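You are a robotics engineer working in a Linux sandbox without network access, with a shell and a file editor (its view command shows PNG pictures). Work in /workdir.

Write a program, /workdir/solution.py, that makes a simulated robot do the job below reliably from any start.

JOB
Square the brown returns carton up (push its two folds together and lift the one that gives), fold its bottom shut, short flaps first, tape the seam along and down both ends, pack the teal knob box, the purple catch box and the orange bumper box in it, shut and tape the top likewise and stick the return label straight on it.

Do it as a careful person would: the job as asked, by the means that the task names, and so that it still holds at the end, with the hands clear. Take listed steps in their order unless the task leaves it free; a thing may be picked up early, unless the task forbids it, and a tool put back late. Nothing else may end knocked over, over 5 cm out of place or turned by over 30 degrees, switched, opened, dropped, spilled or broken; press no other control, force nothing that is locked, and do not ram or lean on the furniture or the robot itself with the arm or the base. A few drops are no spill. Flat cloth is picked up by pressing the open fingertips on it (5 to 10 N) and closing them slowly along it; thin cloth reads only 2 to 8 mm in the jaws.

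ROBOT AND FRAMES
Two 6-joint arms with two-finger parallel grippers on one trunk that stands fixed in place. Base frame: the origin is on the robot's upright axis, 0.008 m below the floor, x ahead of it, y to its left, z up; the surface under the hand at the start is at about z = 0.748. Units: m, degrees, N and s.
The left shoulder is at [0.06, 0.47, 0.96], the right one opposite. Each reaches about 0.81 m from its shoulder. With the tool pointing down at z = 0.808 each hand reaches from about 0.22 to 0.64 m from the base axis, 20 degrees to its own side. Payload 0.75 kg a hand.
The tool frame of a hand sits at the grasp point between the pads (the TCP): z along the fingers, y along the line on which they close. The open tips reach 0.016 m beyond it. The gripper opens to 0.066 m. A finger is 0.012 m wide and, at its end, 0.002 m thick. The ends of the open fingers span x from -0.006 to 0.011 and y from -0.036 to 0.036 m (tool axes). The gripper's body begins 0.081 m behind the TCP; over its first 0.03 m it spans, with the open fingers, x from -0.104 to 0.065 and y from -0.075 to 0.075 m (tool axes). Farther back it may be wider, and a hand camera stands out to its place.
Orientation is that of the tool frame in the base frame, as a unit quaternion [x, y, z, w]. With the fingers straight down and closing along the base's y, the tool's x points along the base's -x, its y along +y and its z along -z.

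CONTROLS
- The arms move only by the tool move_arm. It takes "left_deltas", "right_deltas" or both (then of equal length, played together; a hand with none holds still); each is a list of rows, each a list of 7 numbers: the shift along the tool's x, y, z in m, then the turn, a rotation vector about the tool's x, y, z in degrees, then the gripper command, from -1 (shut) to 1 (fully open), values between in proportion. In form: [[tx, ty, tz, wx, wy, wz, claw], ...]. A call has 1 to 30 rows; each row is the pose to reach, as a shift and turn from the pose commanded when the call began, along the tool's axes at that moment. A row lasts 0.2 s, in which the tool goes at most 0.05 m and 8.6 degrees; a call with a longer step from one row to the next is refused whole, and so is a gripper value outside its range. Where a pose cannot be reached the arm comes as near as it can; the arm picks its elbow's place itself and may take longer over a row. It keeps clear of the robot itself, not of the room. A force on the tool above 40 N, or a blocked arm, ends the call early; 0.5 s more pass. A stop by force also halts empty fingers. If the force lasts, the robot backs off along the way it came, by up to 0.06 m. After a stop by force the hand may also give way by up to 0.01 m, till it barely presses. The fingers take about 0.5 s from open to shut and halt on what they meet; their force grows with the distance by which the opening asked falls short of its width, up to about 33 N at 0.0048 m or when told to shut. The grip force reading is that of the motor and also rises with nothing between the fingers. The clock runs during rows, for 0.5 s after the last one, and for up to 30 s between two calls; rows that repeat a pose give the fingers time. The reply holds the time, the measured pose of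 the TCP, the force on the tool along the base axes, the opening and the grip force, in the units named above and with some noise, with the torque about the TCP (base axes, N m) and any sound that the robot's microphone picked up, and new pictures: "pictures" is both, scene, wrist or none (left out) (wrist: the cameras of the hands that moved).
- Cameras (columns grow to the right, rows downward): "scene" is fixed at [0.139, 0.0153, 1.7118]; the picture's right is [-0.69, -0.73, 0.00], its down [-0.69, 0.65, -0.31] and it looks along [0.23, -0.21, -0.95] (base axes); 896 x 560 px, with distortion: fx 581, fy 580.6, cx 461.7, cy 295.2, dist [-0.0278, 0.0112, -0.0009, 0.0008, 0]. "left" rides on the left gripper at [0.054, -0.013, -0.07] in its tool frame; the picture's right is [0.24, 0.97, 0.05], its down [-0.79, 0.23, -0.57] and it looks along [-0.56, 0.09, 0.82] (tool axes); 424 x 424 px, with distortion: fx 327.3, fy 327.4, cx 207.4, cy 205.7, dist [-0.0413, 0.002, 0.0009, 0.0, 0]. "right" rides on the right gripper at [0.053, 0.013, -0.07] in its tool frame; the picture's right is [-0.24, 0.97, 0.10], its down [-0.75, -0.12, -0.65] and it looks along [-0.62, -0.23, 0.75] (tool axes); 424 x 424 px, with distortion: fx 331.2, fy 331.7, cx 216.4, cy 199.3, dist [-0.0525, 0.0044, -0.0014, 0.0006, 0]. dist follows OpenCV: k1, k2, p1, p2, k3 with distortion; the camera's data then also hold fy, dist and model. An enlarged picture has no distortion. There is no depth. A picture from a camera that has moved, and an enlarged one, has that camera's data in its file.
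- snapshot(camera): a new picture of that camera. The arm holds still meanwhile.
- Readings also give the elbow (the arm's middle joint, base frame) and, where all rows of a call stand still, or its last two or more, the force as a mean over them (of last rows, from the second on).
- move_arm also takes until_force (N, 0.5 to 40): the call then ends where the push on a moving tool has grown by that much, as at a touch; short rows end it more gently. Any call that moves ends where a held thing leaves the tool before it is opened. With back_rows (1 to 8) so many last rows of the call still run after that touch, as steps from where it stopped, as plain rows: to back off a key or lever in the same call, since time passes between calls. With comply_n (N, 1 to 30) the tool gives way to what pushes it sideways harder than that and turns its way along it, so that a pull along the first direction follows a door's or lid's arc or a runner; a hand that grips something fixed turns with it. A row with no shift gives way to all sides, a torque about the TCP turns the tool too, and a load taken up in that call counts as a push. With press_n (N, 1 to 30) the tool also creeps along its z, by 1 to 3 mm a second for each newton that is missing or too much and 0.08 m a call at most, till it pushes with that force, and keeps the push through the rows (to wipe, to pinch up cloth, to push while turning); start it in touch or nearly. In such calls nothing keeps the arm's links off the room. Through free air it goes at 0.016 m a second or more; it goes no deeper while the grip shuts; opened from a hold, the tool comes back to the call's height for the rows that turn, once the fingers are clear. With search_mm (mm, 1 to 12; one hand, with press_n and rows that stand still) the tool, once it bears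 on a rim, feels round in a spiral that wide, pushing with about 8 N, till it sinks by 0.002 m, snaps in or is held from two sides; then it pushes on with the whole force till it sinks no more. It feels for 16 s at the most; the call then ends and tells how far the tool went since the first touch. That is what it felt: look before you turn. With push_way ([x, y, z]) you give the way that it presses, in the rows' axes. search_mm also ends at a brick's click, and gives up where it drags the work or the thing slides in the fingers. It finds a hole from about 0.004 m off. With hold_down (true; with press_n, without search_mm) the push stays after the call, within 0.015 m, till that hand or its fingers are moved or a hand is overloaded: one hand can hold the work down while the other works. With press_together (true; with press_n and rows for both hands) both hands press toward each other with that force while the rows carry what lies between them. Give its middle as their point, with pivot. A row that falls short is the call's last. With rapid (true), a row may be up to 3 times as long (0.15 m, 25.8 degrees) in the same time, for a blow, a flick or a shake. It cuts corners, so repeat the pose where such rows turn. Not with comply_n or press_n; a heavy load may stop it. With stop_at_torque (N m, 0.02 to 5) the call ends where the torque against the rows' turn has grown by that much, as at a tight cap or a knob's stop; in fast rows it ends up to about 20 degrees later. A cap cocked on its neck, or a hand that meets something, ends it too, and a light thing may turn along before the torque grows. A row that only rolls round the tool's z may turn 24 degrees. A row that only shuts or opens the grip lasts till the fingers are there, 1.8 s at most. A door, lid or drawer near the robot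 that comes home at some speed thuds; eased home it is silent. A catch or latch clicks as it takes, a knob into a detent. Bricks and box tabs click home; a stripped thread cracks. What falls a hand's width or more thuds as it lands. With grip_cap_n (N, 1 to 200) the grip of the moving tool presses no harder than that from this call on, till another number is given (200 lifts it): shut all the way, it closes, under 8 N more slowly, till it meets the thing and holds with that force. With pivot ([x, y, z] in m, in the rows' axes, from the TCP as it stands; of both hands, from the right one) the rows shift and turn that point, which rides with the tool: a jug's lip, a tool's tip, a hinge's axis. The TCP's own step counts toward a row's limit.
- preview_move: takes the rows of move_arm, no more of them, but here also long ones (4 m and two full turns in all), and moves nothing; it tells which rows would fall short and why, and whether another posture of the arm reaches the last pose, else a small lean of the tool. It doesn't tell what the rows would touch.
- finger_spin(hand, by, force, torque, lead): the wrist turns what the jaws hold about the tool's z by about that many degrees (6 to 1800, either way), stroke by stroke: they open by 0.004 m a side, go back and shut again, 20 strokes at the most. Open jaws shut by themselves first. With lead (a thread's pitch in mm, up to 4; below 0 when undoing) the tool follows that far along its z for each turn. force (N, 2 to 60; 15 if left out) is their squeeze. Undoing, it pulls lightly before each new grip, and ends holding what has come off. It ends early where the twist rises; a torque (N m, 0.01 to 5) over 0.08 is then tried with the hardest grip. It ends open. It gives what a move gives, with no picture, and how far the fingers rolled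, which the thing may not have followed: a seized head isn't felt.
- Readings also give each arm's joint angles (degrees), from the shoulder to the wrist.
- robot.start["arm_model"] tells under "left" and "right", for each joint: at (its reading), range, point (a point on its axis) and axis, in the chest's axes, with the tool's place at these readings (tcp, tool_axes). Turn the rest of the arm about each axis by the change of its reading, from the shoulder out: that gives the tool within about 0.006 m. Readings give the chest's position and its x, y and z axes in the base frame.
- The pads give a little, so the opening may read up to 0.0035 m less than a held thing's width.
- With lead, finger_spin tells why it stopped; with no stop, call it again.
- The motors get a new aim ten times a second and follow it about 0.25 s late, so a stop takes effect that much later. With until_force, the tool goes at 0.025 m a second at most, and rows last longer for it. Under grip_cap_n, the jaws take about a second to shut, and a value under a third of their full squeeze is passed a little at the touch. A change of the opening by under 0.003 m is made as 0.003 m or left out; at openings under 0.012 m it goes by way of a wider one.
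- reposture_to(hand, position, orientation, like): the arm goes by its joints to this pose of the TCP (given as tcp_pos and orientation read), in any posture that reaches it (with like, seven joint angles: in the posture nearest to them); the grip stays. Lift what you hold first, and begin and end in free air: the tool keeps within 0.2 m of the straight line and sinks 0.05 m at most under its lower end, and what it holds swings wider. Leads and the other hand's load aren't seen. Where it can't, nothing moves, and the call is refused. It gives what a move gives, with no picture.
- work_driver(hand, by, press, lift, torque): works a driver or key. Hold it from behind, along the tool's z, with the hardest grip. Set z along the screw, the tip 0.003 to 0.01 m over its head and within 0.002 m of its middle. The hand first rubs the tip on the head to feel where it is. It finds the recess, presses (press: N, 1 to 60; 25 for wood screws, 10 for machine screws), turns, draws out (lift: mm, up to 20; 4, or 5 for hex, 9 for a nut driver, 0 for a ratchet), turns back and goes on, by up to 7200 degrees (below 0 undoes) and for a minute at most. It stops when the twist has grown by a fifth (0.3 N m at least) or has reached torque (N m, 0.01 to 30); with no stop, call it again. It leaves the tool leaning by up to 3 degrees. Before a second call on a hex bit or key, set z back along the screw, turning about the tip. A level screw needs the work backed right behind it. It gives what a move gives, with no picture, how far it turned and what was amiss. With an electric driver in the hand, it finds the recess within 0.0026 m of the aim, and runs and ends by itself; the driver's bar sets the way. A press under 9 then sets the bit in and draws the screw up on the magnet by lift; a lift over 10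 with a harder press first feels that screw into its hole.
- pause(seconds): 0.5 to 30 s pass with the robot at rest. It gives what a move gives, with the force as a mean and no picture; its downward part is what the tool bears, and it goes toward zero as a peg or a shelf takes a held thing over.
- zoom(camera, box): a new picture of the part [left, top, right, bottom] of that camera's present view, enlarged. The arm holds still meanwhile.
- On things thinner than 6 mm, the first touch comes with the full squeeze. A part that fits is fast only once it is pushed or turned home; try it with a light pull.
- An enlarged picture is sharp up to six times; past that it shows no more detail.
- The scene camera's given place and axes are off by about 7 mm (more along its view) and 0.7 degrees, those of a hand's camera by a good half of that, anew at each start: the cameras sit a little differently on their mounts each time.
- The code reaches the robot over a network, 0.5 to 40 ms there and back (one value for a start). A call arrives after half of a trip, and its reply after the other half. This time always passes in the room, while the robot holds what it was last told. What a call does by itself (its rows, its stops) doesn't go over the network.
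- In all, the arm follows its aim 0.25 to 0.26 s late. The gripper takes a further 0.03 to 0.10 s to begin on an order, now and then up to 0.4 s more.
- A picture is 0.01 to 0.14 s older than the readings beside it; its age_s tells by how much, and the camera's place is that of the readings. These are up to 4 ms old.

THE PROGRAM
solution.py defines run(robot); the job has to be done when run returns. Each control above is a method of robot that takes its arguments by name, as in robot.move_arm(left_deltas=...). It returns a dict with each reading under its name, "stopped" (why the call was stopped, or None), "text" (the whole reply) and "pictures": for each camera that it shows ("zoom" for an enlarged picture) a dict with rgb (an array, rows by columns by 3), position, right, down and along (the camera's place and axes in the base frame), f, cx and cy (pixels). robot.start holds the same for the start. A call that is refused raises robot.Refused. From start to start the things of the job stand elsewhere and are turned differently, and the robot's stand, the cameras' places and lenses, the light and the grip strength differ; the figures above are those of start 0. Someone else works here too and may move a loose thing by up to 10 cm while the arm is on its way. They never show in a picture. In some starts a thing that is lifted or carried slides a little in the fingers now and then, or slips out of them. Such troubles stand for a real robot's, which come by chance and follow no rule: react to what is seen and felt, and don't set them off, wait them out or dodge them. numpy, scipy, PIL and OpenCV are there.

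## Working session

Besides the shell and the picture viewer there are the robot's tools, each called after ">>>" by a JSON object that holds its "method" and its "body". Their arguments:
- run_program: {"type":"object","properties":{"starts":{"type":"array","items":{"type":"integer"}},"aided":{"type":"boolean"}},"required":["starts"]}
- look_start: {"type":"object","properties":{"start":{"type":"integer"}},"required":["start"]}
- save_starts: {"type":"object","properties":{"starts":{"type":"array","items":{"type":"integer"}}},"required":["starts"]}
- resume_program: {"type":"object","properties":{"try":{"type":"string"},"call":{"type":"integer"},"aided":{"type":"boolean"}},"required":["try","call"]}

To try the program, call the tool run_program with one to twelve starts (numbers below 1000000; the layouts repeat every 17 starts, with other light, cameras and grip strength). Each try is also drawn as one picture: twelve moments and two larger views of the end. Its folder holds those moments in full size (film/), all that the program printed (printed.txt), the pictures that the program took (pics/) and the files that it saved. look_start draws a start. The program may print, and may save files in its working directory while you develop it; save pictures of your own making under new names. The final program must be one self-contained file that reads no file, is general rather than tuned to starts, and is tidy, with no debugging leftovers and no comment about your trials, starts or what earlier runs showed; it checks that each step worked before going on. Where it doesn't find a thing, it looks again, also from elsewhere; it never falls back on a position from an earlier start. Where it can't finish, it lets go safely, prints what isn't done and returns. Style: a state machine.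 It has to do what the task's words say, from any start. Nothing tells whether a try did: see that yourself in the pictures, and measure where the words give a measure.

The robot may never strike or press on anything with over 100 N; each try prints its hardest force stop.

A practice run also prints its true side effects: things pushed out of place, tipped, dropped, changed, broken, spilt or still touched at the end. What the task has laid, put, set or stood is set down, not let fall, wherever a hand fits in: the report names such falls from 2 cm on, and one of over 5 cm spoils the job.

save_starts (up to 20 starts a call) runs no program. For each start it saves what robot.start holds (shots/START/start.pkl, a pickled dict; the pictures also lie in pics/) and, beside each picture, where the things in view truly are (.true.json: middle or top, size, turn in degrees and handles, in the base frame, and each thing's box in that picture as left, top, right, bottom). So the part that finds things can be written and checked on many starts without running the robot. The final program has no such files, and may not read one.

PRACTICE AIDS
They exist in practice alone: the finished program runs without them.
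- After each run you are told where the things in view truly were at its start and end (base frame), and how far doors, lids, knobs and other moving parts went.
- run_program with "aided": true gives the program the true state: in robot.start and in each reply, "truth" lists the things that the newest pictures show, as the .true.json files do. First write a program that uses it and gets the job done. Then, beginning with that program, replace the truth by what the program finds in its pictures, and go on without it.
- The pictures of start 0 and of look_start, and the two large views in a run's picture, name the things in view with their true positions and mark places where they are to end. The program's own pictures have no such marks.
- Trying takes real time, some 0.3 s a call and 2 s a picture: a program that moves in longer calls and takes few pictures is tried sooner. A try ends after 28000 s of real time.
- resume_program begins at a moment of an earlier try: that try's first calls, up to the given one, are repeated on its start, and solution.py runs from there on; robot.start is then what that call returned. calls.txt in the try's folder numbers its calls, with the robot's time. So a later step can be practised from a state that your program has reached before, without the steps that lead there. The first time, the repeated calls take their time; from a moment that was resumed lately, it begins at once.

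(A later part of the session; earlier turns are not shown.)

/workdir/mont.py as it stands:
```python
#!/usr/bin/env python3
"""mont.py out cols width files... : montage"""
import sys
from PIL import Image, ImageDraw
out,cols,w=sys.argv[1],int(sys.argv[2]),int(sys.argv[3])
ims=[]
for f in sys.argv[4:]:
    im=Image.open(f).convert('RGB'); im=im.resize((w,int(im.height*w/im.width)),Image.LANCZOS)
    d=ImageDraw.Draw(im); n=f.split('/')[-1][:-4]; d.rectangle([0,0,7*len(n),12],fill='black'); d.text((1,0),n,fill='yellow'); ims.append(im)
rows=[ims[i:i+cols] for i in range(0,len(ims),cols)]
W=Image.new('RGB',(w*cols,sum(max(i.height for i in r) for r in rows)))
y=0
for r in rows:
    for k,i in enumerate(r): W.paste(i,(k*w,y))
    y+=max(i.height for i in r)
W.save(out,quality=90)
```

```bash
cd /workdir; cat src/p2_motion.py
```

```text
# ---------------------------------------------------------------- motion

ROW_TIME = 0.2
JOINT_STEP = vec(5, 4.5, 6, 10, 8, 10)  # degrees per row through free air
SAFE_GAP = 0.03

# What a hand holds: its covering balls, its weight, its centre of mass and a direction that
# must not come to point downward, all in the hand's axes.
Cargo = namedtuple("Cargo", "balls weight centre upside")
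EMPTY = Cargo(NO_BALLS, 0, np.zeros(3), np.zeros(3))


class Arm:
    """One arm: its calibration, what it was last told and what it holds."""

    def __init__(self, hand):
        self.hand = hand
        self.offset = np.zeros(6)  # true joint angles less the read ones
        self.mount = np.zeros(6)  # shift and turn of its camera from the stated place
        self.sense = np.zeros(6)  # the way each joint last moved
        self.claw = 1.0
        self.cargo = EMPTY
        self.q = None  # true joint angles that it is meant to have
        self.sent = None  # TCP pose that the robot holds as its command

    @property
    def pose(self):
        return forward(self.hand, self.q)

    def margin(self, q):
        """Degrees left to the nearest joint limit."""
        read = q - self.offset
        return np.minimum(read - JOINT_LOW, JOINT_HIGH - read).min(-1)

    def solve(self, place, axes):
        q = inverse(self.hand, place, axes)
        if self.margin(q) < 0:
            raise Setback(f"the {self.hand} hand cannot reach {place.round(3)}: {q.round()}")
        return q

    def balls(self, q=None, claw=None):
        return arm_balls(self.hand, self.q if q is None else q,
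                         self.claw if claw is None else claw, self.cargo.balls)

    def rows(self, steps):
        """Rows for move_arm that bring the joints truly to each (q, claw) in turn."""
        origin, origin_axes = self.sent
        rows = []
        for q, claw in steps:
            self.sense = np.clip(self.sense + (q - self.q) / 0.3, -1, 1)
            self.q, self.claw = q, claw
            place, axes = self.pose
            lead = friction_lead(q, self.sense) + deflection(
                self.hand, q, place + axes @ self.cargo.centre, self.cargo.weight * Z)
            place, axes = forward(self.hand, q - self.offset + lead)
            self.sent = place - TIPS_PAST_TCP * axes[:, 2], axes
            shift = (self.sent[0] - origin) @ origin_axes
            rows.append([float(v) for v in (*shift, *to_vector(origin_axes.T @ axes), claw)])
        return rows


class Mover:
    """Moves both arms, along straight lines or on planned paths round the known obstacles."""

    def __init__(self, robot):
        self.robot = robot
        self.reading = robot.start
        self.arms = {hand: Arm(hand) for hand in HANDS}
        self.obstacles = {"shoulder plate": [SHOULDER_PLATE]}
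        self.sounds = []

    def read_pose(self, hand):
        axes = Rotation.from_quat(self.reading[hand + "_orientation"]).as_matrix()
        return vec(*self.reading[hand + "_tcp_pos"]), axes

    def read_joints(self, hand):
        place, axes = self.read_pose(hand)
        return inverse(hand, place + TIPS_PAST_TCP * axes[:, 2], axes)

    def true_joints(self, hand):
        return self.read_joints(hand) + self.arms[hand].offset

    def true_pose(self, hand):
        return forward(hand, self.true_joints(hand))

    def opening(self, hand):
        return self.reading[hand + "_gripper_width"]

    def adopt(self, hand):
        """Takes the measured pose as the commanded one, as the robot does after a stop."""
        arm = self.arms[hand]
        arm.sent, arm.q, arm.sense = self.read_pose(hand), self.true_joints(hand), np.zeros(6)

    def anchor(self, hand):
        """Commands the present pose outright, so that later rows have a known origin."""
        self.adopt(hand)
        self.reading = self.robot.reposture_to(
            hand=hand, position=list(self.reading[hand + "_tcp_pos"]),
            orientation=list(self.reading[hand + "_orientation"]),
            like=list(self.reading[hand + "_joint angles"]))

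    def play(self, steps, hold=1, **options):
        """Plays a list of (q, claw) for each hand named, one row apiece."""
        length = max(map(len, steps.values())) + hold
        steps = {hand: s + s[-1:] * (length - len(s)) for hand, s in steps.items()}
        for first in range(0, length, 30):
            rows = {hand + "_deltas": self.arms[hand].rows(s[first:first + 30])
                    for hand, s in steps.items()}
            self.reading = self.robot.move_arm(**rows, **options)
            self.sounds += str(self.reading.get("heard") or "").replace(",", " ").split()
            if self.reading["stopped"]:
                for hand in steps:
                    self.adopt(hand)
                raise Setback(f"the move was stopped: {self.reading['stopped']}")
            if any("out of reach" in key for key in self.reading):
                for hand in steps:
                    self.anchor(hand)
                raise Setback("a move fell short")

    def go(self, speed=0.12, hold=1, options=None, **paths):
        """Takes each hand named along straight lines through its waypoints, in step."""
        steps = {hand: [] for hand in paths}
        here = {hand: (*self.arms[hand].pose, self.arms[hand].claw) for hand in paths}
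        for targets in zip(*paths.values()):
            there = dict(zip(paths, targets))
            count = math.ceil(max(max(np.linalg.norm(there[h][0] - here[h][0]) / (speed * ROW_TIME),
                                      angle_between(there[h][1], here[h][1]) / 6, 1) for h in paths))
            for hand in paths:
                (start, start_axes, _), (end, end_axes, claw) = here[hand], there[hand]
                swing = to_vector(start_axes.T @ end_axes)
                for share in np.arange(1, count + 1) / count:
                    q = self.arms[hand].solve(start + share * (end - start),
                                              start_axes @ to_matrix(share * swing))
                    steps[hand].append((q, claw))
            here = there
        for hand, path in steps.items():
            if abs(np.diff([self.arms[hand].q] + [q for q, _ in path], axis=0)).max() > 60:
                raise Setback(f"the {hand} wrist would have to wind past its limit")
        self.play(steps, hold, **(options or {}))

    def shift(self, hand, by, claw=None, speed=0.12):
        place, axes = self.arms[hand].pose
        claw = self.arms[hand].claw if claw is None else claw
        self.go(speed, **{hand: [(place + by, axes, claw)]})

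    def grip(self, hand, claw, hold=3, **options):
        self.play({hand: [(self.arms[hand].q, claw)]}, hold, **options)

    def wait(self, seconds):
        self.reading = self.robot.pause(seconds=seconds)

    def clearance(self, hand, q, claw=None, ignore=(), other_q=None):
        """Least gap to the obstacles, and to the other arm unless "arm" is to be ignored."""
        centres, radii = self.arms[hand].balls(q, claw)
        gaps = [(distance_to(slab, centres) - radii).min(-1)
                for name, slabs in self.obstacles.items() if name not in ignore for slab in slabs]
        column = Slab(SHOULDER[hand] - 0.06 * Z, np.eye(3), vec(0.06, 0.06, 0.1))
        gaps.append((distance_to(column, centres) - radii)[..., :-12].min(-1))
        if "arm" not in ignore:
            others, other_radii = self.arms[LEFT if hand == RIGHT else RIGHT].balls(other_q)
            apart = np.linalg.norm(centres[..., None, :] - others[..., None, :, :], axis=-1)
            gaps.append((apart - radii[:, None] - other_radii).min((-1, -2)))
        return np.min(gaps, axis=0)

    def plan(self, hand, goal, claw, other_q):
        """Joint angles, row by row, of a short free path through a roadmap of random postures."""
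        arm = self.arms[hand]
        ends = np.array([arm.q, goal])
        end_gaps = self.clearance(hand, ends, claw, other_q=other_q) - 0.004

        def rows_apart(a, b):
            return np.linalg.norm((a[:, None] - b) / JOINT_STEP, axis=-1)

        def free(q):
            wanted = np.minimum((end_gaps + 0.004 * rows_apart(q, ends)).min(1), SAFE_GAP)
            upright = (forward(hand, q)[1] @ arm.cargo.upside)[:, 2] > -0.2
            return upright & (self.clearance(hand, q, claw, other_q=other_q) > wanted)

        random = np.random.default_rng(0)
        for count, spread in ((0, 0), (120, 3), (300, 5), (600, 7)):
            nodes = (arm.q + random.uniform(-0.2, 1.2, (count, 1)).clip(0, 1) * (goal - arm.q)
                     + random.normal(size=(count, 6)) * random.uniform(0, spread, (count, 1)) * JOINT_STEP)
            nodes = np.vstack([ends, nodes])
            nodes = nodes[(np.arange(count + 2) < 2) | (arm.margin(nodes) > 3) & free(nodes)]
            lengths = rows_apart(nodes, nodes)
            costs = lengths + 1 + 0.02 * lengths ** 2
            checked = set()
            for _ in range(250):
                before = dijkstra(costs, indices=1, return_predecessors=True)[1]
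                if before[0] < 0:
                    break
                route = [0]
                while route[-1] != 1:
                    route.append(before[route[-1]])
                for a, b in set(zip(route, route[1:])) - checked:
                    if not free(np.linspace(nodes[a], nodes[b], int(2 * lengths[a, b]) + 3)[1:-1]).all():
                        costs[a, b] = costs[b, a] = np.inf
                        break
                    checked.add((a, b))
                else:
                    return self.paced(hand, nodes[route])
        raise Setback(f"there is no free path for the {hand} arm")

    @staticmethod
    def paced(hand, corners):
        """Spreads rows over a path in joint space, easing in and out."""
        q = np.vstack([np.linspace(a, b, 40) for a, b in zip(corners, corners[1:])])
        places, axes = forward(hand, q)
        effort = np.max([np.linalg.norm(np.diff(places, axis=0), axis=1) / 0.036,
                         [angle_between(a, b) / 6.5 for a, b in zip(axes, axes[1:])],
                         abs(np.diff(q, axis=0) / JOINT_STEP).max(1)], axis=0)
        done = np.r_[0, np.cumsum(effort + 1e-9)]
        pace = np.r_[0.4, np.ones(math.ceil(done[-1]) - 1), 0.5, 0.2]
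        marks = np.cumsum(pace) / pace.sum() * done[-1]
        return np.column_stack([np.interp(marks, done, joint) for joint in q.T])

    def travel(self, hold=1, **goals):
        """Takes each hand named to its waypoint on a free path; both at once where that is safe."""
        paths = {}
        for hand, (place, axes, claw) in goals.items():
            other_q = next(iter(paths.values()))[-1] if paths else None
            arm = self.arms[hand]
            paths[hand] = self.plan(hand, arm.solve(place, axes), max(claw, arm.claw), other_q)
        steps = {hand: [(q, goals[hand][2]) for q in path] for hand, path in paths.items()}
        if len(paths) == 2:
            rows = np.arange(max(map(len, paths.values())))
            left, right = (paths[hand].take(rows, axis=0, mode="clip") for hand in HANDS)
            gaps = self.clearance(LEFT, left, ignore=self.obstacles, other_q=right)
            if gaps.min() < min(SAFE_GAP, gaps[0], gaps[-1]):
                first = next(iter(goals))
                self.play({first: steps.pop(first)}, 0)
        self.play(steps, hold)
```

```bash
cd /workdir; cat src/p3_cameras.py src/p4_fitting.py
```

```text
# ---------------------------------------------------------------- cameras

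class View:
    """A picture with its camera's pose, and the balls of the arms that may hide things in it."""

    def __init__(self, picture, hand, read_joints, claws):
        self.rgb = np.ascontiguousarray(picture["rgb"], np.uint8)
        self.focal = vec(picture["f"], picture.get("fy", picture["f"]))
        self.middle = vec(picture["cx"], picture["cy"])
        self.distortion = vec(*picture.get("dist", [0] * 5))
        left, _, right = np.linalg.svd(np.column_stack([picture[k] for k in ("right", "down", "along")]))
        self.stated = self.place, self.axes = vec(*picture["position"]), left @ right
        self.hand, self.read_joints, self.claws = hand, read_joints, claws
        self.balls = np.zeros((0, 3)), np.zeros(0)
        self.fields = {}

    def corrected(self, mount, offset=None):
        """The camera's true pose, given the errors of its mount and of its arm's joints."""
        place, axes = self.stated
        if self.hand is None:
            return place + mount[:3], to_matrix(mount[3:]) @ axes
        q = self.read_joints[self.hand]
        tips, hand_axes = forward(self.hand, np.array([q, q + offset]))
        return (tips[1] + hand_axes[1] @ ((place - tips[0]) @ hand_axes[0] + mount[:3]),
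                hand_axes[1] @ to_matrix(mount[3:]) @ hand_axes[0].T @ axes)

    def project(self, points):
        local = (points - self.place) @ self.axes
        xy = np.clip(local[..., :2] / np.maximum(local[..., 2:], 1e-3), -1.3, 1.3)
        square = (xy ** 2).sum(-1, keepdims=True)
        k1, k2, p1, p2, _ = self.distortion
        skew = vec(p2, p1)
        bent = xy * (1 + k1 * square + k2 * square ** 2 + 2 * (xy @ skew)[..., None]) + square * skew
        return bent * self.focal + self.middle

    def sees(self, points, slabs=()):
        """Which points lie in the picture and behind neither the robot nor one of the slabs."""
        pixels = self.project(points)
        seen = ((pixels > 3) & (pixels < vec(*self.rgb.shape[1::-1]) - 4)).all(-1)
        seen &= ~behind_balls(self.place, points, *self.balls)
        return seen & ~behind_slabs(self.place, points, [SHOULDER_PLATE, *slabs])


def sample(image, pixels):
    """Values of an image at a two-dimensional array of pixel positions."""
    return cv2.remap(image, pixels.astype(np.float32), None, cv2.INTER_LINEAR,
                     borderMode=cv2.BORDER_REPLICATE)


def behind_balls(eye, points, centres, radii):
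    rays, centres = points - eye, centres - eye
    lengths = np.linalg.norm(rays, axis=-1, keepdims=True)
    along = rays / lengths @ centres.T
    nearest = np.clip(along, 0, lengths)
    squares = (centres ** 2).sum(1)
    return ((squares - 2 * along * nearest + nearest ** 2 < radii ** 2) & (squares > 1.5 * radii ** 2)).any(-1)


def behind_slabs(eye, points, slabs):
    rays = unit(eye - points)
    hidden = np.zeros(points.shape[:-1], bool)
    for slab in slabs:
        start, way = (points - slab.centre) @ slab.axes, rays @ slab.axes + 1e-12
        ends = (np.multiply.outer((-1, 1), np.ones_like(way)) * (slab.half - 1e-4) - start) / way
        hidden |= ends.max(0).min(-1) > np.maximum(ends.min(0).max(-1), 0)
    return hidden


def level_grid(low, high, height, step):
    """Points of a level rectangle: x grows down the rows and y along the columns."""
    x, y = np.meshgrid(np.arange(low[0], high[0], step), np.arange(low[1], high[1], step), indexing="ij")
    return np.dstack([x, y, np.full_like(x, height)])


def track_features(views):
    """Features seen in three views or more: for each sighting its track, its view and its ray."""
    low, step, height = vec(0.15, -0.75, 0), 0.001, 0.76
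    grid = level_grid(low, (0.95, 0.6), height, step)
    sift, matcher = cv2.SIFT_create(2500, contrastThreshold=0.008), cv2.BFMatcher()
    found = []
    for view in views:
        flat = sample(cv2.cvtColor(view.rgb, cv2.COLOR_RGB2GRAY), view.project(grid))
        mask = cv2.resize(view.sees(grid[4::8, 4::8]).astype(np.uint8), flat.shape[::-1])
        keys, looks = sift.detectAndCompute(flat, cv2.erode(mask, np.ones((9, 9))))
        spots = np.array([(k.pt[1] * step, k.pt[0] * step, height) for k in keys]).reshape(-1, 3) + low
        local = (spots - view.place) @ view.axes
        found.append((spots, local / local[:, 2:], looks, vec(*(k.angle for k in keys))))
    first = np.cumsum([0] + [len(f[0]) for f in found])
    links = [np.zeros((0, 2), int)]
    for i, j in itertools.combinations(range(len(views)), 2):
        (spots_i, rays_i, looks_i, turns_i), (spots_j, rays_j, looks_j, turns_j) = found[i], found[j]
        if min(len(spots_i), len(spots_j)) < 12 or views[i].hand is views[j].hand is None:
            continue
        a, b = np.array([(m.queryIdx, m.trainIdx) for m, rival in matcher.knnMatch(looks_i, looks_j, k=2)
                         if m.distance < 0.75 * rival.distance], int).reshape(-1, 2).T
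        near = (np.linalg.norm(spots_i[a] - spots_j[b], axis=1) < 0.18) & (abs(wrap(turns_i[a] - turns_j[b])) < 20)
        if near.sum() < 10:
            continue
        a, b = a[near], b[near]
        agree = cv2.findEssentialMat(rays_i[a, :2], rays_j[b, :2], np.eye(3), cv2.RANSAC, 0.999, 0.003)[1]
        if agree is not None and agree.sum() >= 9:
            links.append(np.c_[first[i] + a, first[j] + b][agree[:, 0] > 0])
    links = np.vstack(links)
    track = connected_components(coo_matrix((np.ones(len(links)), links.T), (first[-1],) * 2))[1]
    source = np.repeat(np.arange(len(views)), np.diff(first))
    sightings = np.bincount(track)
    distinct = np.bincount(np.unique(np.c_[track, source], axis=0)[:, 0])
    keep = ((sightings >= 3) & (sightings == distinct))[track]
    return (np.unique(track[keep], return_inverse=True)[1], source[keep],
            unit(np.vstack([f[1] for f in found])[keep]))


class Eyes:
    """Takes pictures and knows the errors of the cameras' stated poses."""

    def __init__(self, mover):
        self.mover = mover
        self.mount = np.zeros(6)
        self.overview = self.view(mover.robot.start["pictures"]["scene"])

    def view(self, picture, hand=None):
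        joints = {h: self.mover.read_joints(h) for h in HANDS}
        claws = {h: self.mover.opening(h) / 0.033 - 1 for h in HANDS}
        return self.correct(View(picture, hand, joints, claws))

    def correct(self, view):
        arms = self.mover.arms
        errors = (arms[view.hand].mount, arms[view.hand].offset) if view.hand else (self.mount,)
        view.place, view.axes = view.corrected(*errors)
        balls = [arm_balls(h, view.read_joints[h] + arms[h].offset, view.claws[h]) for h in HANDS]
        view.balls = tuple(map(np.concatenate, zip(*balls)))
        return view

    def wrist(self, hand):
        return self.view(self.mover.robot.snapshot(camera=hand)["pictures"][hand], hand)

    def scene(self, centre, radius):
        """The scene camera's enlarged view of a ball of space."""
        whole = self.overview
        size = vec(*whole.rgb.shape[1::-1]) - 1
        half = whole.focal * radius / np.linalg.norm(centre - whole.place)
        middle = np.clip(whole.project(centre), 20, size - 20)
        box = [int(v) for v in np.clip([middle - half, middle + half], 0, size).ravel()]
        return self.view(self.mover.robot.zoom(camera="scene", box=box)["pictures"]["zoom"])

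    def calibrate(self, views):
        """Fits the joint and camera errors under which all views agree; returns the features' places."""
        track, source, rays = track_features(views)
        if len(track) < 150:
            raise Setback("the pictures share too few features")
        spread = np.r_[[0.006] * 3, [0.5] * 3, ([1, 1, 1, 2, 2, 3] + [0.004] * 3 + [0.3] * 3) * 2]
        sharpness = vec(*(500 if view.hand else 1500 for view in views))[source]
        gather = coo_matrix((np.ones(len(track)), (track, np.arange(len(track))))).tocsr()

        def split(x):
            parts = (x * spread).reshape(5, 6)
            return {None: (parts[0],), LEFT: (parts[2], parts[1]), RIGHT: (parts[4], parts[3])}

        def intersect(x, weights):
            places, axes = map(np.array, zip(*(view.corrected(*split(x)[view.hand]) for view in views)))
            ways = np.einsum("nij,nj->ni", axes[source], rays)
            across = np.eye(3) - ways[:, :, None] * ways[:, None, :]
            pull = across * weights[:, None, None] ** 2
            points = np.linalg.solve((gather @ pull.reshape(-1, 9)).reshape(-1, 3, 3) + 1e-6 * np.eye(3),
                                     (gather @ np.einsum("nij,nj->ni", pull, places[source]))[..., None])[..., 0]
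            seen = points[track] - places[source]
            depths = np.maximum((seen * ways).sum(1), 0.1)
            return points, depths, np.einsum("nij,nj->ni", across, seen) * (sharpness / depths)[:, None]

        x, trust, weights = np.zeros(len(spread)), np.ones(len(track)), np.full(len(track), 1000.0)
        for tolerance in (60, 30, 15, 8, 4, 2, 1.5, 1, 1, 1):
            for _ in range(3):
                points, depths, misses = intersect(x, weights)
                trust = 1 / np.sqrt(1 + (misses ** 2).sum(1) / tolerance ** 2)
                weights = trust * sharpness / depths
            x = least_squares(lambda x: np.r_[(intersect(x, weights)[2] * trust[:, None]).ravel(), x],
                              x, max_nfev=3, x_scale=10.0).x
        fits = trust > 0.6
        for hand in (None, *HANDS):
            useful = sum(fits[source == i].sum() >= 12 for i, view in enumerate(views) if view.hand == hand)
            if useful < (4 if hand else 1):
                raise Setback(f"the {hand or 'scene'} camera could not be calibrated")
        self.mount, = split(x)[None]
        for hand, arm in self.mover.arms.items():
            arm.q = arm.q + split(x)[hand][1] - arm.offset
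            arm.mount, arm.offset = split(x)[hand]
        for view in (self.overview, *views):
            self.correct(view)
        LOG("calib", np.bincount(source, fits).astype(int), np.median(np.linalg.norm(misses, axis=1)), self.mount, [a.offset for a in self.mover.arms.values()])
        return points[np.bincount(track, fits) >= 3]


# ---------------------------------------------------------------- fitting outlines to pictures

# Points along a thing's edges, the edges' directions there, and the slabs that may hide them.
Outline = namedtuple("Outline", "points tangents slabs")


@functools.cache
def cube_edges(counts):
    rows = [(np.roll(((2 * i + 1) / count - 1, a, b), axis), np.roll(X, axis))
            for axis, count in enumerate(counts) for i in range(count) for a in (-1, 1) for b in (-1, 1)]
    return tuple(map(np.array, zip(*rows)))


def slab_outline(slab, counts):
    """A slab's edges, with `counts` points on each one that runs along its three axes."""
    points, tangents = cube_edges(counts)
    return Outline(slab.centre + points * slab.half @ slab.axes.T, tangents @ slab.axes.T, [slab])


def line_outline(start, end, count):
    points = start + np.outer((np.arange(count) + 0.5) / count, end - start)
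    return Outline(points, np.tile(unit(end - start), (count, 1)), [])


def ring_outline(centre, radius, count):
    spokes = turn(2, np.arange(count) * 360 / count)
    return Outline(centre + radius * spokes[..., 0], spokes[..., 1], [])


def placed(slab, origin, axes):
    return Slab(origin + axes @ slab.centre, axes @ slab.axes, slab.half)


def assemble(parts, origin, axes):
    """Joins outlines that are given in a thing's own frame and sets them in the base frame."""
    points, tangents, slabs = zip(*parts)
    return Outline(origin + np.vstack(points) @ axes.T, np.vstack(tangents) @ axes.T,
                   [placed(slab, origin, axes) for slab in itertools.chain(*slabs)])


def edge_field(view, blur):
    """For each pixel, how clearly an edge runs through it, as a vector at twice its angle."""
    blur = round(blur)
    if blur and blur not in view.fields:
        view.fields[blur] = cv2.GaussianBlur(edge_field(view, 0), None, blur)
    elif blur not in view.fields:
        tone = cv2.GaussianBlur(np.log(view.rgb.astype(np.float32) + 25), None, 0.8)
        tone = tone @ np.float32([(0.33, 1.1, -0.8), (0.34, 0, 1.6), (0.33, -1.1, -0.8)])
        tone[..., 1:] = cv2.GaussianBlur(tone[..., 1:], None, 0.8)
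        dx, dy = (cv2.Sobel(tone, -1, *order, scale=1 / 8) for order in ((1, 0), (0, 1)))
        xx, yy, xy = (cv2.GaussianBlur(v.sum(2), None, 0.5) for v in (dx * dx, dy * dy, dx * dy))
        around = cv2.dilate(xx + yy, np.ones((5, 5))) + 4 * np.quantile(xx + yy, 0.4) + 2e-4
        view.fields[0] = np.dstack([yy - xx, -2 * xy]) / around[..., None].astype(np.float32)
    return view.fields[blur]


def trace(view, outline, others):
    """The part of an outline that a view shows: which points, their pixels and their directions there."""
    seen = view.sees(outline.points, [*outline.slabs, *others])
    pixels = view.project(outline.points[seen])
    return seen, pixels, unit(view.project(outline.points[seen] + 0.001 * outline.tangents[seen]) - pixels + 1e-9)


def agreement(field, pixels, ways):
    """How well the edges at pixels (tries by points) run along the points' directions."""
    values = cv2.remap(field, pixels.astype(np.float32), None, cv2.INTER_LINEAR)
    return values[..., 0] * (ways[:, 0] ** 2 - ways[:, 1] ** 2) + values[..., 1] * 2 * ways[:, 0] * ways[:, 1]


def pixels_per_metre(view, outline):
    return view.focal[0] / np.linalg.norm(outline.points.mean(0) - view.place)


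class Fitter:
    """Fits a model, which turns parameters (x, y, yaw and more) into an outline, to some views."""

    def __init__(self, model, views, others=()):
        self.model, self.views, self.others = model, views, others

    def traces(self, outline):
        traces = [(view, *trace(view, outline, self.others)) for view in self.views]
        return [t for t in traces if t[1].sum() > 3]

    def support(self, params):
        """The mean agreement of the visible edge points, lowered where few are visible."""
        outline = self.model(params)
        scores = [agreement(edge_field(view, 0), pixels[None], ways)[0]
                  for view, _, pixels, ways in self.traces(outline)]
        return sum(map(np.sum, scores)) / (sum(map(len, scores)) + 0.05 * len(outline.points))

    def search(self, variants, shifts=np.zeros((1, 3)), blur=0.003, count=1):
        """The best few among variants of the parameters, each tried at all the level shifts."""
        scores = np.zeros((len(variants), len(shifts)))
        for score, params in zip(scores, variants):
            outline = self.model(params)
            for view, seen, _, ways in self.traces(outline):
                scale = pixels_per_metre(view, outline)
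                thin = slice(None, None, 1 + len(ways) * len(shifts) // 100000)
                pixels = view.project(outline.points[seen][thin] + shifts[:, None])
                score += agreement(edge_field(view, blur * scale), pixels, ways[thin]).mean(1) * len(ways) * scale ** 0.5
        best = []
        for flat in np.argsort(-scores, axis=None)[:3000]:
            variant, shift = divmod(flat, len(shifts))
            params = np.r_[variants[variant][:2] + shifts[shift, :2], variants[variant][2:]]
            if all(np.linalg.norm((params - other)[:3] / (0.015, 0.015, 10)) > 1 for other in best):
                best.append(params)
                if len(best) == count:
                    break
        return best

    def refine(self, params, leeway, reaches=(0.004, 0.003, 0.002, 0.0015, 0.001, 0.001)):
        """Draws the outline onto the nearest edges; `leeway` is how far each parameter may be off."""
        free = np.diag(leeway)[leeway > 0]
        moved = np.zeros(len(free))
        for reach in reaches:
            outline = self.model(params + moved @ free)
            nudged = np.array([self.model(params + moved @ free + 0.01 * step).points for step in free])
            stiffness, pull = np.eye(len(free)), -moved
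            for view, seen, pixels, ways in self.traces(outline):
                normals = ways[:, ::-1] * (-1, 1)
                width = max(reach * pixels_per_metre(view, outline), 1.2)
                offsets = np.linspace(-2.5, 2.5, 31)[:, None]
                profile = agreement(edge_field(view, 0), pixels + width * offsets[..., None] * normals, ways)
                weights = np.maximum(profile, 0) ** 3 * np.exp(-offsets ** 2 / 2)
                total = weights.sum(0) + 1e-6
                clarity = weights.max(0) / (weights.max(0) + 0.05) / 3
                rates = ((view.project(nudged[:, seen]) - pixels) * normals).sum(2) / (0.01 * width)
                stiffness += rates * clarity @ rates.T
                pull = pull + rates * clarity @ (1.4 * (weights * offsets).sum(0) / total)
            moved += np.linalg.solve(stiffness, pull)
        return params + moved @ free

    def locate(self, guess, leeway, radius, turns, step=0.008):
        """Searches round a guess, at the given changes of yaw; returns the best fit and its support."""
        span = math.ceil(radius / step) * step
        shifts = level_grid((-span, -span), (span + 1e-6,) * 2, 0, step).reshape(-1, 3)
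        variants = [guess + by * np.eye(len(guess))[2] for by in turns]
        fits = [self.refine(start, leeway) for start in self.search(variants, shifts, 0.45 * step, 3)]
        return max(((fit, self.support(fit)) for fit in fits), key=lambda pair: pair[1])
```

```bash
cd /workdir; cat src/p5_things.py src/harness.py exp/c1.py off.py; cat last.sh
```

```text
# ---------------------------------------------------------------- the things of the job

BOARD = 0.0035
HALF_LENGTH, HALF_WIDTH, HALF_HEIGHT = 0.11, 0.075, 0.0507  # of the carton, between its creases
FLAP = 0.075
FOLD_HEIGHT = 0.0087  # of the flat carton's upper crease

LABEL_HALF = vec(0.057, 0.038, 0)
FEEDER = Slab(vec(0.026, 0, -0.0377), np.eye(3), vec(0.059, 0.06, 0.0373))  # from the label's middle

BOXES = {"teal knob box": vec(0.09, 0.052, 0.036), "purple catch box": vec(0.1, 0.05, 0.034),
         "orange bumper box": vec(0.08, 0.045, 0.03)}

# The tape gun's frame: x runs to its nose and z along its roller.
GUN_HALF_THICKNESS = 0.029
GUN_HANDLE = Slab(vec(-0.093, -0.017, 0), np.eye(3), vec(0.06, 0.011, 0.025))
GUN_ROLL, GUN_ROLLER = vec(0.036, 0.009, 0), vec(0.141, -0.051, 0)
ROLL_RADIUS, ROLLER_RADIUS = 0.054, 0.012


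def flat_outline(params):
    """The flat carton; params: middle of its lower long wall (x, y), yaw, table height."""
    x, y, yaw, table = params
    left, slit, right = -HALF_LENGTH, 2 * HALF_WIDTH - HALF_LENGTH, 2 * HALF_WIDTH + HALF_LENGTH
    low, high, edge = 2 * BOARD, FOLD_HEIGHT + BOARD, HALF_HEIGHT + FLAP
    lines = [((left, -HALF_HEIGHT, low), (left, HALF_HEIGHT, low), 10), ((right, -edge, high), (right, edge, high), 22)]
    for side in (-1, 1):
        lines += [((slit, side * edge, high), (right, side * edge, high), 18),
                  ((left, side * edge, BOARD), (slit, side * edge, BOARD), 10),
                  ((left, side * HALF_HEIGHT, BOARD), (left, side * edge, BOARD), 6),
                  ((slit, side * HALF_HEIGHT, high), (slit, side * edge, high), 10),
                  ((slit - BOARD, side * HALF_HEIGHT, high), (slit - BOARD, side * edge, high), 10)]
    return assemble([line_outline(vec(*a), vec(*b), n) for a, b, n in lines], vec(x, y, table), turn(2, yaw))


def box_slab(params):
    """A small box; params: x, y, yaw, height of its underside, length, width, height."""
    return Slab(vec(*params[:2], params[3] + params[6] / 2), turn(2, params[2]), params[4:] / 2)


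def box_outline(params):
    return slab_outline(box_slab(params), (8, 5, 3))


def label_outline(params):
    """The label; params: x, y, yaw of its long side, height."""
    corners = [LABEL_HALF * (a, b, 0) for a, b in ((1, 1), (-1, 1), (-1, -1), (1, -1))]
    return assemble([line_outline(corners[i - 1], corners[i], 14) for i in range(4)],
                    params[[0, 1, 3]], turn(2, params[2]))


def feeder_outline(params):
    """The feeder with the label on it; params as for the label."""
    return assemble([label_outline(np.zeros(4)), slab_outline(FEEDER, (8, 8, 5))],
                    params[[0, 1, 3]], turn(2, params[2]))


@functools.cache
def gun_parts():
    parts = [slab_outline(GUN_HANDLE, (16, 3, 4))]
    for side in (-Z, Z):
        parts += [ring_outline(GUN_ROLL + 0.024 * side, ROLL_RADIUS, 36), ring_outline(GUN_ROLL + 0.0255 * side, 0.038, 28),
                  ring_outline(GUN_ROLLER + 0.026 * side, ROLLER_RADIUS, 16)]
    solid = [Slab(centre, turn(2, angle), vec(0.96 * radius, 0.255 * radius, half))
             for centre, radius, half in ((GUN_ROLL, ROLL_RADIUS, 0.024), (GUN_ROLLER, ROLLER_RADIUS, 0.026))
             for angle in range(0, 180, 30)]
    return parts + [Outline(np.zeros((0, 3)), np.zeros((0, 3)), solid)]


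def gun_outline(params):
    """The tape gun on its side; params: x, y, yaw, table height."""
    return assemble(gun_parts(), params[[0, 1, 3]] + GUN_HALF_THICKNESS * Z, turn(2, params[2]))




# ======== DEV HARNESS
import pickle, time, json, traceback
np.set_printoptions(precision=3, suppress=True, linewidth=220)
_log = open('log.txt', 'w'); _T = {'t': 0, 'n': 0, 'truth': {}, 'views': 0, 'w0': time.time()}
def LOG(*a):
    _log.write(f"[{_T['n']} {_T['t']:.0f}] " + ' '.join(f'{x:.4g}' if isinstance(x, float) else str(x) for x in a) + '\n'); _log.flush()
class Spy:
    def __init__(s, r):
        s._r = r; s.Refused = r.Refused; s.start = r.start; s.note(r.start)
    def note(s, r):
        _T['t'] = r.get('time_s', _T['t'])
        if r.get('truth'): _T['truth'] = {t['name'].replace('brown returns carton', 'c').strip(): t for t in r['truth']}
        if 'left_tcp_pos' in r:
            with open('readings.txt', 'a') as f: f.write(json.dumps([_T['n']] + [r.get(h + k) for h in HANDS for k in ('_tcp_pos', '_force', '_gripper_width')], default=list) + '\n')
        ex = {k: v for k, v in r.items() if not k.startswith(('left_', 'right_', 'chest')) and 'allow' not in k and 'taken' not in k and 'times;' not in k and k not in ('text', 'pictures', 'truth', 'time_s', 'arm_model', 'stops so far') and v is not None}
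        if ex: LOG('  !!', ex)
        return r
    def __getattr__(s, name):
        def call(**k):
            _T['n'] += 1
            return s.note(getattr(s._r, name)(**k))
        return call
def DUMP(tag, views, **extra):
    import copy
    out = []
    for v in views:
        d = dict(v.__dict__); d['fields'] = {}; d['rgb'] = cv2.imencode('.png', v.rgb)[1]; out.append(d)
    pickle.dump((out, extra), open(f"look_{_T['n']:03d}_{tag}.pkl", 'wb'))
_view = Eyes.view
def _view2(s, *a):
    v = _view(s, *a); v.truth = _T['truth']; return v
Eyes.view = _view2
SURVEY = {LEFT: [(-60, 15, 107, 77, 42, 29), (-53, 12, 93, 13, 60, -63), (-40, 9, 110, -44, 31, -23), (-14, -10, 139, -84, 29, -105), (-31, 29, 60, -59, 60, -119), (-17, 28, 62, -53, 76, -13), (-10, 2, 114, -37, 82, -2)],
          RIGHT: [(22, -23, 142, -52, 29, -72), (51, 25, 97, -82, 75, -54), (41, 18, 89, -9, 61, 67), (14, 14, 78, 45, 61, 120), (35, 24, 72, 16, 67, 33), (5, 20, 81, 59, 87, -2), (10, -30, 150, 78, 39, -5)]}
def run(robot):
    robot=Spy(robot); m=Mover(robot)
    for h in HANDS: m.anchor(h)
    e=Eyes(m); m.obstacles['unknown']=[Slab(vec(0.7,0,0.7),np.eye(3),vec(0.6,1,0.16)),Slab(vec(0.9,0,0.7),np.eye(3),vec(0.3,1,0.3))]
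    views=[]
    for k in range(7):
        m.travel(hold=2,**{h:(*forward(h,vec(*SURVEY[h][k])),1) for h in HANDS}); views+=[e.wrist(h) for h in HANDS]
    
    pts=level_grid((0.28,-0.6),(0.76,0.36),0.75,0.05).reshape(-1,3); G={}
    for h in HANDS:
        Q=[vec(a*MIRROR[h][0],-35,125,0,80,0) for a in range(0,-121,-20)]
        G[h]=(*forward(h,min(Q,key=lambda q:behind_balls(e.overview.place,pts,*m.arms[h].balls(q)).sum())),1)
    m.travel(**G)
    views+=[e.scene(vec(0.5,y,0.75),0.27) for y in (0.22,-0.1,-0.42)]
    DUMP('survey',views); t=time.process_time(); P=e.calibrate(views); LOG('cpu',time.process_time()-t,'wall',time.time()-_T['w0'],time.ctime()); LOG(np.histogram(P[:,2],np.arange(0.72,0.77,0.001))[0])
import glob,pickle,types,os,sys,time
for _f in sorted(glob.glob('/workdir/src/p[0-9]*.py')): exec(compile(open(_f).read(),_f,'exec'))
np.set_printoptions(precision=3,suppress=True,linewidth=200)
def LOG(*a): pass
def load(path):
    D,extra=pickle.load(open(path,'rb')); V=[]
    for d in D:
        v=View.__new__(View); v.__dict__.update(d); v.rgb=cv2.imdecode(d['rgb'],1); v.fields={}; V.append(v)
    T={}
    for v in V: T.update(v.truth)
    return V,T,extra
def fake(V):
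    m=Mover(types.SimpleNamespace(start=None))
    for a in m.arms.values(): a.q=np.zeros(6)
    e=Eyes.__new__(Eyes); e.mover=m; e.mount=np.zeros(6); e.overview=V[-1]; return m,e
def true_table(T):
    o=[T[k]['centre'][2]-d for k,d in(('c',.00175),('c back wall',.0108),('return label',.0751)) if k in T]+[T[k]['foot_top_z'][0] for k in T if 'box' in k]
    return np.mean(o)
def draw(v,outs,size=450,pad=20,others=()):
    P=np.vstack([trace(v,o,others)[1] for o in outs]+[np.zeros((0,2))])
    if len(P)<3: return np.zeros((size,size,3),np.uint8)
    c=(P.min(0)+P.max(0))/2; k=size/(np.ptp(P,axis=0).max()+2*pad); M=np.array([[k,0,size/2-k*c[0]],[0,k,size/2-k*c[1]]]); im=cv2.warpAffine(v.rgb[...,::-1],M,(size,size),flags=cv2.INTER_CUBIC)
    for p in P: cv2.circle(im,tuple(np.round((M@[*p,1])*4).astype(int)),5,(255,60,0),-1,cv2.LINE_AA,2)
    return im
def sheet(ims,cols,name='/workdir/v/a.jpg'):
    ims=ims+[ims[0]*0]*(-len(ims)%cols); cv2.imwrite(name,np.vstack([np.hstack(ims[i:i+cols]) for i in range(0,len(ims),cols)]))
def best_views(V,o,n): return sorted(V,key=lambda v:-v.sees(o.points).mean()**2*pixels_per_metre(v,o))[:n]
#!/bin/bash
# last.sh [cols width glob]
R=$(ls -d runs/* | tail -1); echo $R; cat $R/log.txt | cut -c1-230
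if [ -n "$1" ]; then c=$1; w=$2; shift; shift; F=""; for g in "$@"; do F="$F $(ls $R/pics/$g)"; done; ./mont.py v/a.jpg $c $w $F; fi
```

```bash
cd /workdir; cat src/dev0.py | head -120
```

```text
import math, time, pickle, json
import numpy as np, cv2
from scipy.spatial.transform import Rotation as Rot
X,Y,Z=np.eye(3)
np.set_printoptions(precision=3,suppress=True,linewidth=200)
def unit(v):
    v=np.asarray(v,float); return v/np.linalg.norm(v)
def rot(axis,deg): return Rot.from_rotvec(unit(axis)*math.radians(deg)).as_matrix()
def rvec(R): return Rot.from_matrix(R).as_rotvec(degrees=True)
def rmat(v): return Rot.from_rotvec(v,degrees=True).as_matrix()
def frame_zy(z,y):
    z=unit(z); y=unit(np.asarray(y,float)-z*np.dot(y,z)); return np.column_stack([np.cross(y,z),y,z])
def frame_zx(z,x):
    z=unit(z); x=unit(np.asarray(x,float)-z*np.dot(x,z)); return np.column_stack([x,np.cross(z,x),z])
def aim(az,down,roll=0):
    """fingers point to azimuth az, `down` degrees under level; roll 0 has tool x downward/backward"""
    return rot(Z,az)@rot(Y,90+down)@rot(Z,roll)
V=lambda *a: np.array(a,float)
_log=open('log.txt','w')
def print(*a):
    _log.write(' '.join(str(x) for x in a)+'\n'); _log.flush()
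SH={'left':V(0.06,0.47,0.96),'right':V(0.06,-0.47,0.96)}
LO=V(-175,-104,2,-175,-105,-175); HI=V(175,70,178,175,126,175)
UP=math.hypot(0.05955,0.3); UA=math.degrees(math.atan2(0.05955,0.3))
def toq(h,j):
    s=1 if h=='right' else -1
    return V(s*j[0],j[1],j[3],s*j[4],j[5],s*j[6])
def fromq(h,q):
    s=1 if h=='right' else -1
    return [float(a) for a in (s*q[0],q[1],0,q[2],s*q[3],q[4],s*q[5])]
def fk(h,q):
    A=rot(Z,q[0]); e=SH[h]+A@rot(Y,q[1])@V(0.05955,0,0.3); F=A@rot(Y,q[1]+q[2]-90); w=e+0.3*F[:,0]
    R=F@rot(X,q[3])@rot(Y,q[4])@rot(X,q[5])@rot(Y,90)
    return w+0.1997*R[:,2],R
def ik(h,p,R,flip=False):
    w=p-0.1997*R[:,2]-SH[h]; yaw=math.degrees(math.atan2(w[1],w[0])); r=math.hypot(w[0],w[1]); d=math.hypot(r,w[2])
    if d>UP+0.3: return None
    a=math.degrees(math.acos((UP*UP+d*d-0.09)/(2*UP*d))); el=math.degrees(math.acos((UP*UP+0.09-d*d)/(2*UP*0.3)))
    q2=math.degrees(math.atan2(r,w[2]))-a-UA; q3=180-el+UA
    M=(rot(Z,yaw)@rot(Y,q2+q3-90)).T@R@rot(Y,-90)
    q5=math.degrees(math.acos(np.clip(M[0,0],-1,1))); q4=math.degrees(math.atan2(M[1,0],-M[2,0])); q6=math.degrees(math.atan2(M[0,1],M[0,2]))
    if flip: q4,q5,q6=(q4+360)%360-180,-q5,(q6+360)%360-180
    return V(yaw,q2,q3,q4,q5,q6)
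def load(q):
    F=rot(Y,q[1]+q[2]-90); A=F@rot(X,q[3]); d=(A@rot(Y,q[4]))[:,0]; up=math.sin(math.radians(q[1]+UA)); t=np.cross(d,-Z)
    return V(0,up+0.6*F[0,0]+0.15*d[0],0.6*F[0,0]+0.15*d[0],0.15*t@F[:,0],0.15*t@A[:,1],0)
def lead(q,s):
    t=load(q); return -V(0,.94,.66,3.3,2.3,0)*t+s*(V(.13,.15,.25,.27,.3,.19)+V(0,.61,.42,0,0,0)*abs(t))
class Bot:
    def comp(s,h,p,R):
        q=ik(h,p,R,s.q[h][4]<0)
        if q is None: raise RuntimeError(f'UNREACH {h} {p}')
        if (q<LO).any() or (q>HI).any(): raise RuntimeError(f'LIMIT {h} {q}')
        s.dir[h]=np.clip(s.dir[h]+(q-s.q[h])/0.3,-1,1); s.q[h]=q
        return fk(h,q+lead(q,s.dir[h]))
    def sync(s,h,pose):
        s.cmd[h]=s.raw[h]=pose; s.q[h]=toq(h,s.last[h+'_joint angles']); s.dir[h]=np.zeros(6)
    def save(s,name): pickle.dump((s.cmd,s.raw,s.q,s.dir,s.claw,s.scene),open(name+'.pkl','wb')); print('SAVED',name,s.last['time_s'])
    def load(s,path): s.cmd,s.raw,s.q,s.dir,s.claw,s.scene=pickle.loads(path)
    def __init__(s,robot):
        s.r=robot; s.last=robot.start; s.cmd={}; s.claw={}; s.truth={}; s.raw={}; s.q={}; s.dir={}; s.quiet=False
        s.note(robot.start)
        for h in ('left','right'):
            if h+'_tcp_pos' not in s.last: s.last=robot.pause(seconds=0.5)
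            s.sync(h,s.pose(h)); s.claw[h]=1 if s.last[h+'_gripper_width']>0.06 else -1
    def note(s,r):
        if 'left_tcp_pos' in r: s.last=r
        if 'truth' in r: s.truth={t['name'].replace('brown returns carton','c').strip():t for t in r['truth']}
        return r
    def pose(s,h): return np.array(s.last[h+'_tcp_pos']),Rot.from_quat(s.last[h+'_orientation']).as_matrix()
    def rep(s,tag,hands):
        r=s.last
        for h in ([] if s.quiet else hands):
            p,R=s.pose(h); pc,Rc=s.cmd[h]
            print(f"{r['time_s']:.1f} {tag} {h[0]} p{p} e{np.round((p-pc)*1000).astype(int)} r{np.linalg.norm(rvec(R@Rc.T)):.1f} F{np.round(r[h+'_force']).astype(int)} w{r[h+'_gripper_width']*1000:.0f}")
        ex={k:v for k,v in r.items() if not k.startswith(('left_','right_','chest')) and 'allow' not in k and k not in('text','pictures','truth','time_s','arm_model','stops so far') and v is not None}
        if ex: print('   !!',ex)
    def jump(s,h,p,R,like=None,flip=False):
        kw={'like':list(like) if like is not None else fromq(h,ik(h,p,R,flip))}
        s.note(s.r.reposture_to(hand=h,position=[float(a) for a in p],orientation=[float(a) for a in Rot.from_matrix(R).as_quat()],**kw))
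        s.sync(h,(np.array(p,float),R)); s.rep('jump',[h])
    def go(s,left=None,right=None,v=0.15,w=35,hold=0,tag='go',**kw):
        """left/right: lists of (p,R[,claw]) of equal length"""
        P={h:([x] if isinstance(x,tuple) else list(x)) for h,x in (('left',left),('right',right)) if x is not None}
        rows={h:[] for h in P}; cur={h:(*s.cmd[h],s.claw[h]) for h in P}
        for i in range(max(len(x) for x in P.values())):
            nxt={}
            for h in P:
                t=P[h][min(i,len(P[h])-1)]
                nxt[h]=(cur[h][0] if t[0] is None else np.array(t[0],float),cur[h][1] if t[1] is None else t[1],t[2] if len(t)>2 else cur[h][2])
            n=max(max(1,math.ceil(np.linalg.norm(nxt[h][0]-cur[h][0])/(v*.2)-1e-6),math.ceil(np.linalg.norm(rvec(cur[h][1].T@nxt[h][1]))/(w*.2)-1e-6)) for h in P)
            for h in P:
                dv=rvec(cur[h][1].T@nxt[h][1])
                for k in range(1,n+1): rows[h].append((cur[h][0]+(nxt[h][0]-cur[h][0])*k/n,cur[h][1]@rmat(dv*k/n),nxt[h][2]))
            cur=nxt
        for h in P: rows[h]+=[rows[h][-1]]*hold
        N=len(next(iter(rows.values()))); pics=kw.pop('pictures',None)
        for a in range(0,N,30):
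            args={}
            for h in P:
                p0,R0=s.raw[h]; part=[(*s.comp(h,p,R),c) for p,R,c in rows[h][a:a+30]]; s.raw[h]=part[-1][:2]
                args[h+'_deltas']=[[*map(float,R0.T@(p-p0)),*map(float,rvec(R0.T@R)),float(c)] for p,R,c in part]
            if pics and a+30>=N: args['pictures']=pics
            r=s.note(s.r.move_arm(**args,**kw))
            for h in P:
                p,R,c=rows[h][a:a+30][-1]; s.cmd[h]=(p,R); s.claw[h]=c
            s.rep(tag,P)
            with open('joints.txt','a') as f:
                for h in P: f.write(json.dumps([h,list(ik(h,*s.raw[h],s.q[h][4]<0)),list(ik(h,*s.pose(h),s.q[h][4]<0)),list(r[h+'_force']),list(r[h+'_moment'])])+'\n')
            if any('out of reach' in k for k in r): raise RuntimeError('short')
            if r['stopped']:
                for h in P: s.sync(h,s.pose(h))
                break
        return r
    def travel(s,claw=None,**T):
        Q={h:ik(h,*t[:2]) for h,t in T.items()}
        n=max(max(2,math.ceil(max(abs(Q[h]-s.q[h])/V(5,4,5,10,8,10)))) for h in T)
        return s.go(**{h:[(*fk(h,s.q[h]+(Q[h]-s.q[h])*k/n),*T[h][2:]) for k in range(1,n+1)] for h in T},v=0.22,w=38)
    def snap(s,c='scene'): return s.note(s.r.snapshot(camera=c))['pictures'][c]
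    def zoom_at(s,p,half=0.25):
```

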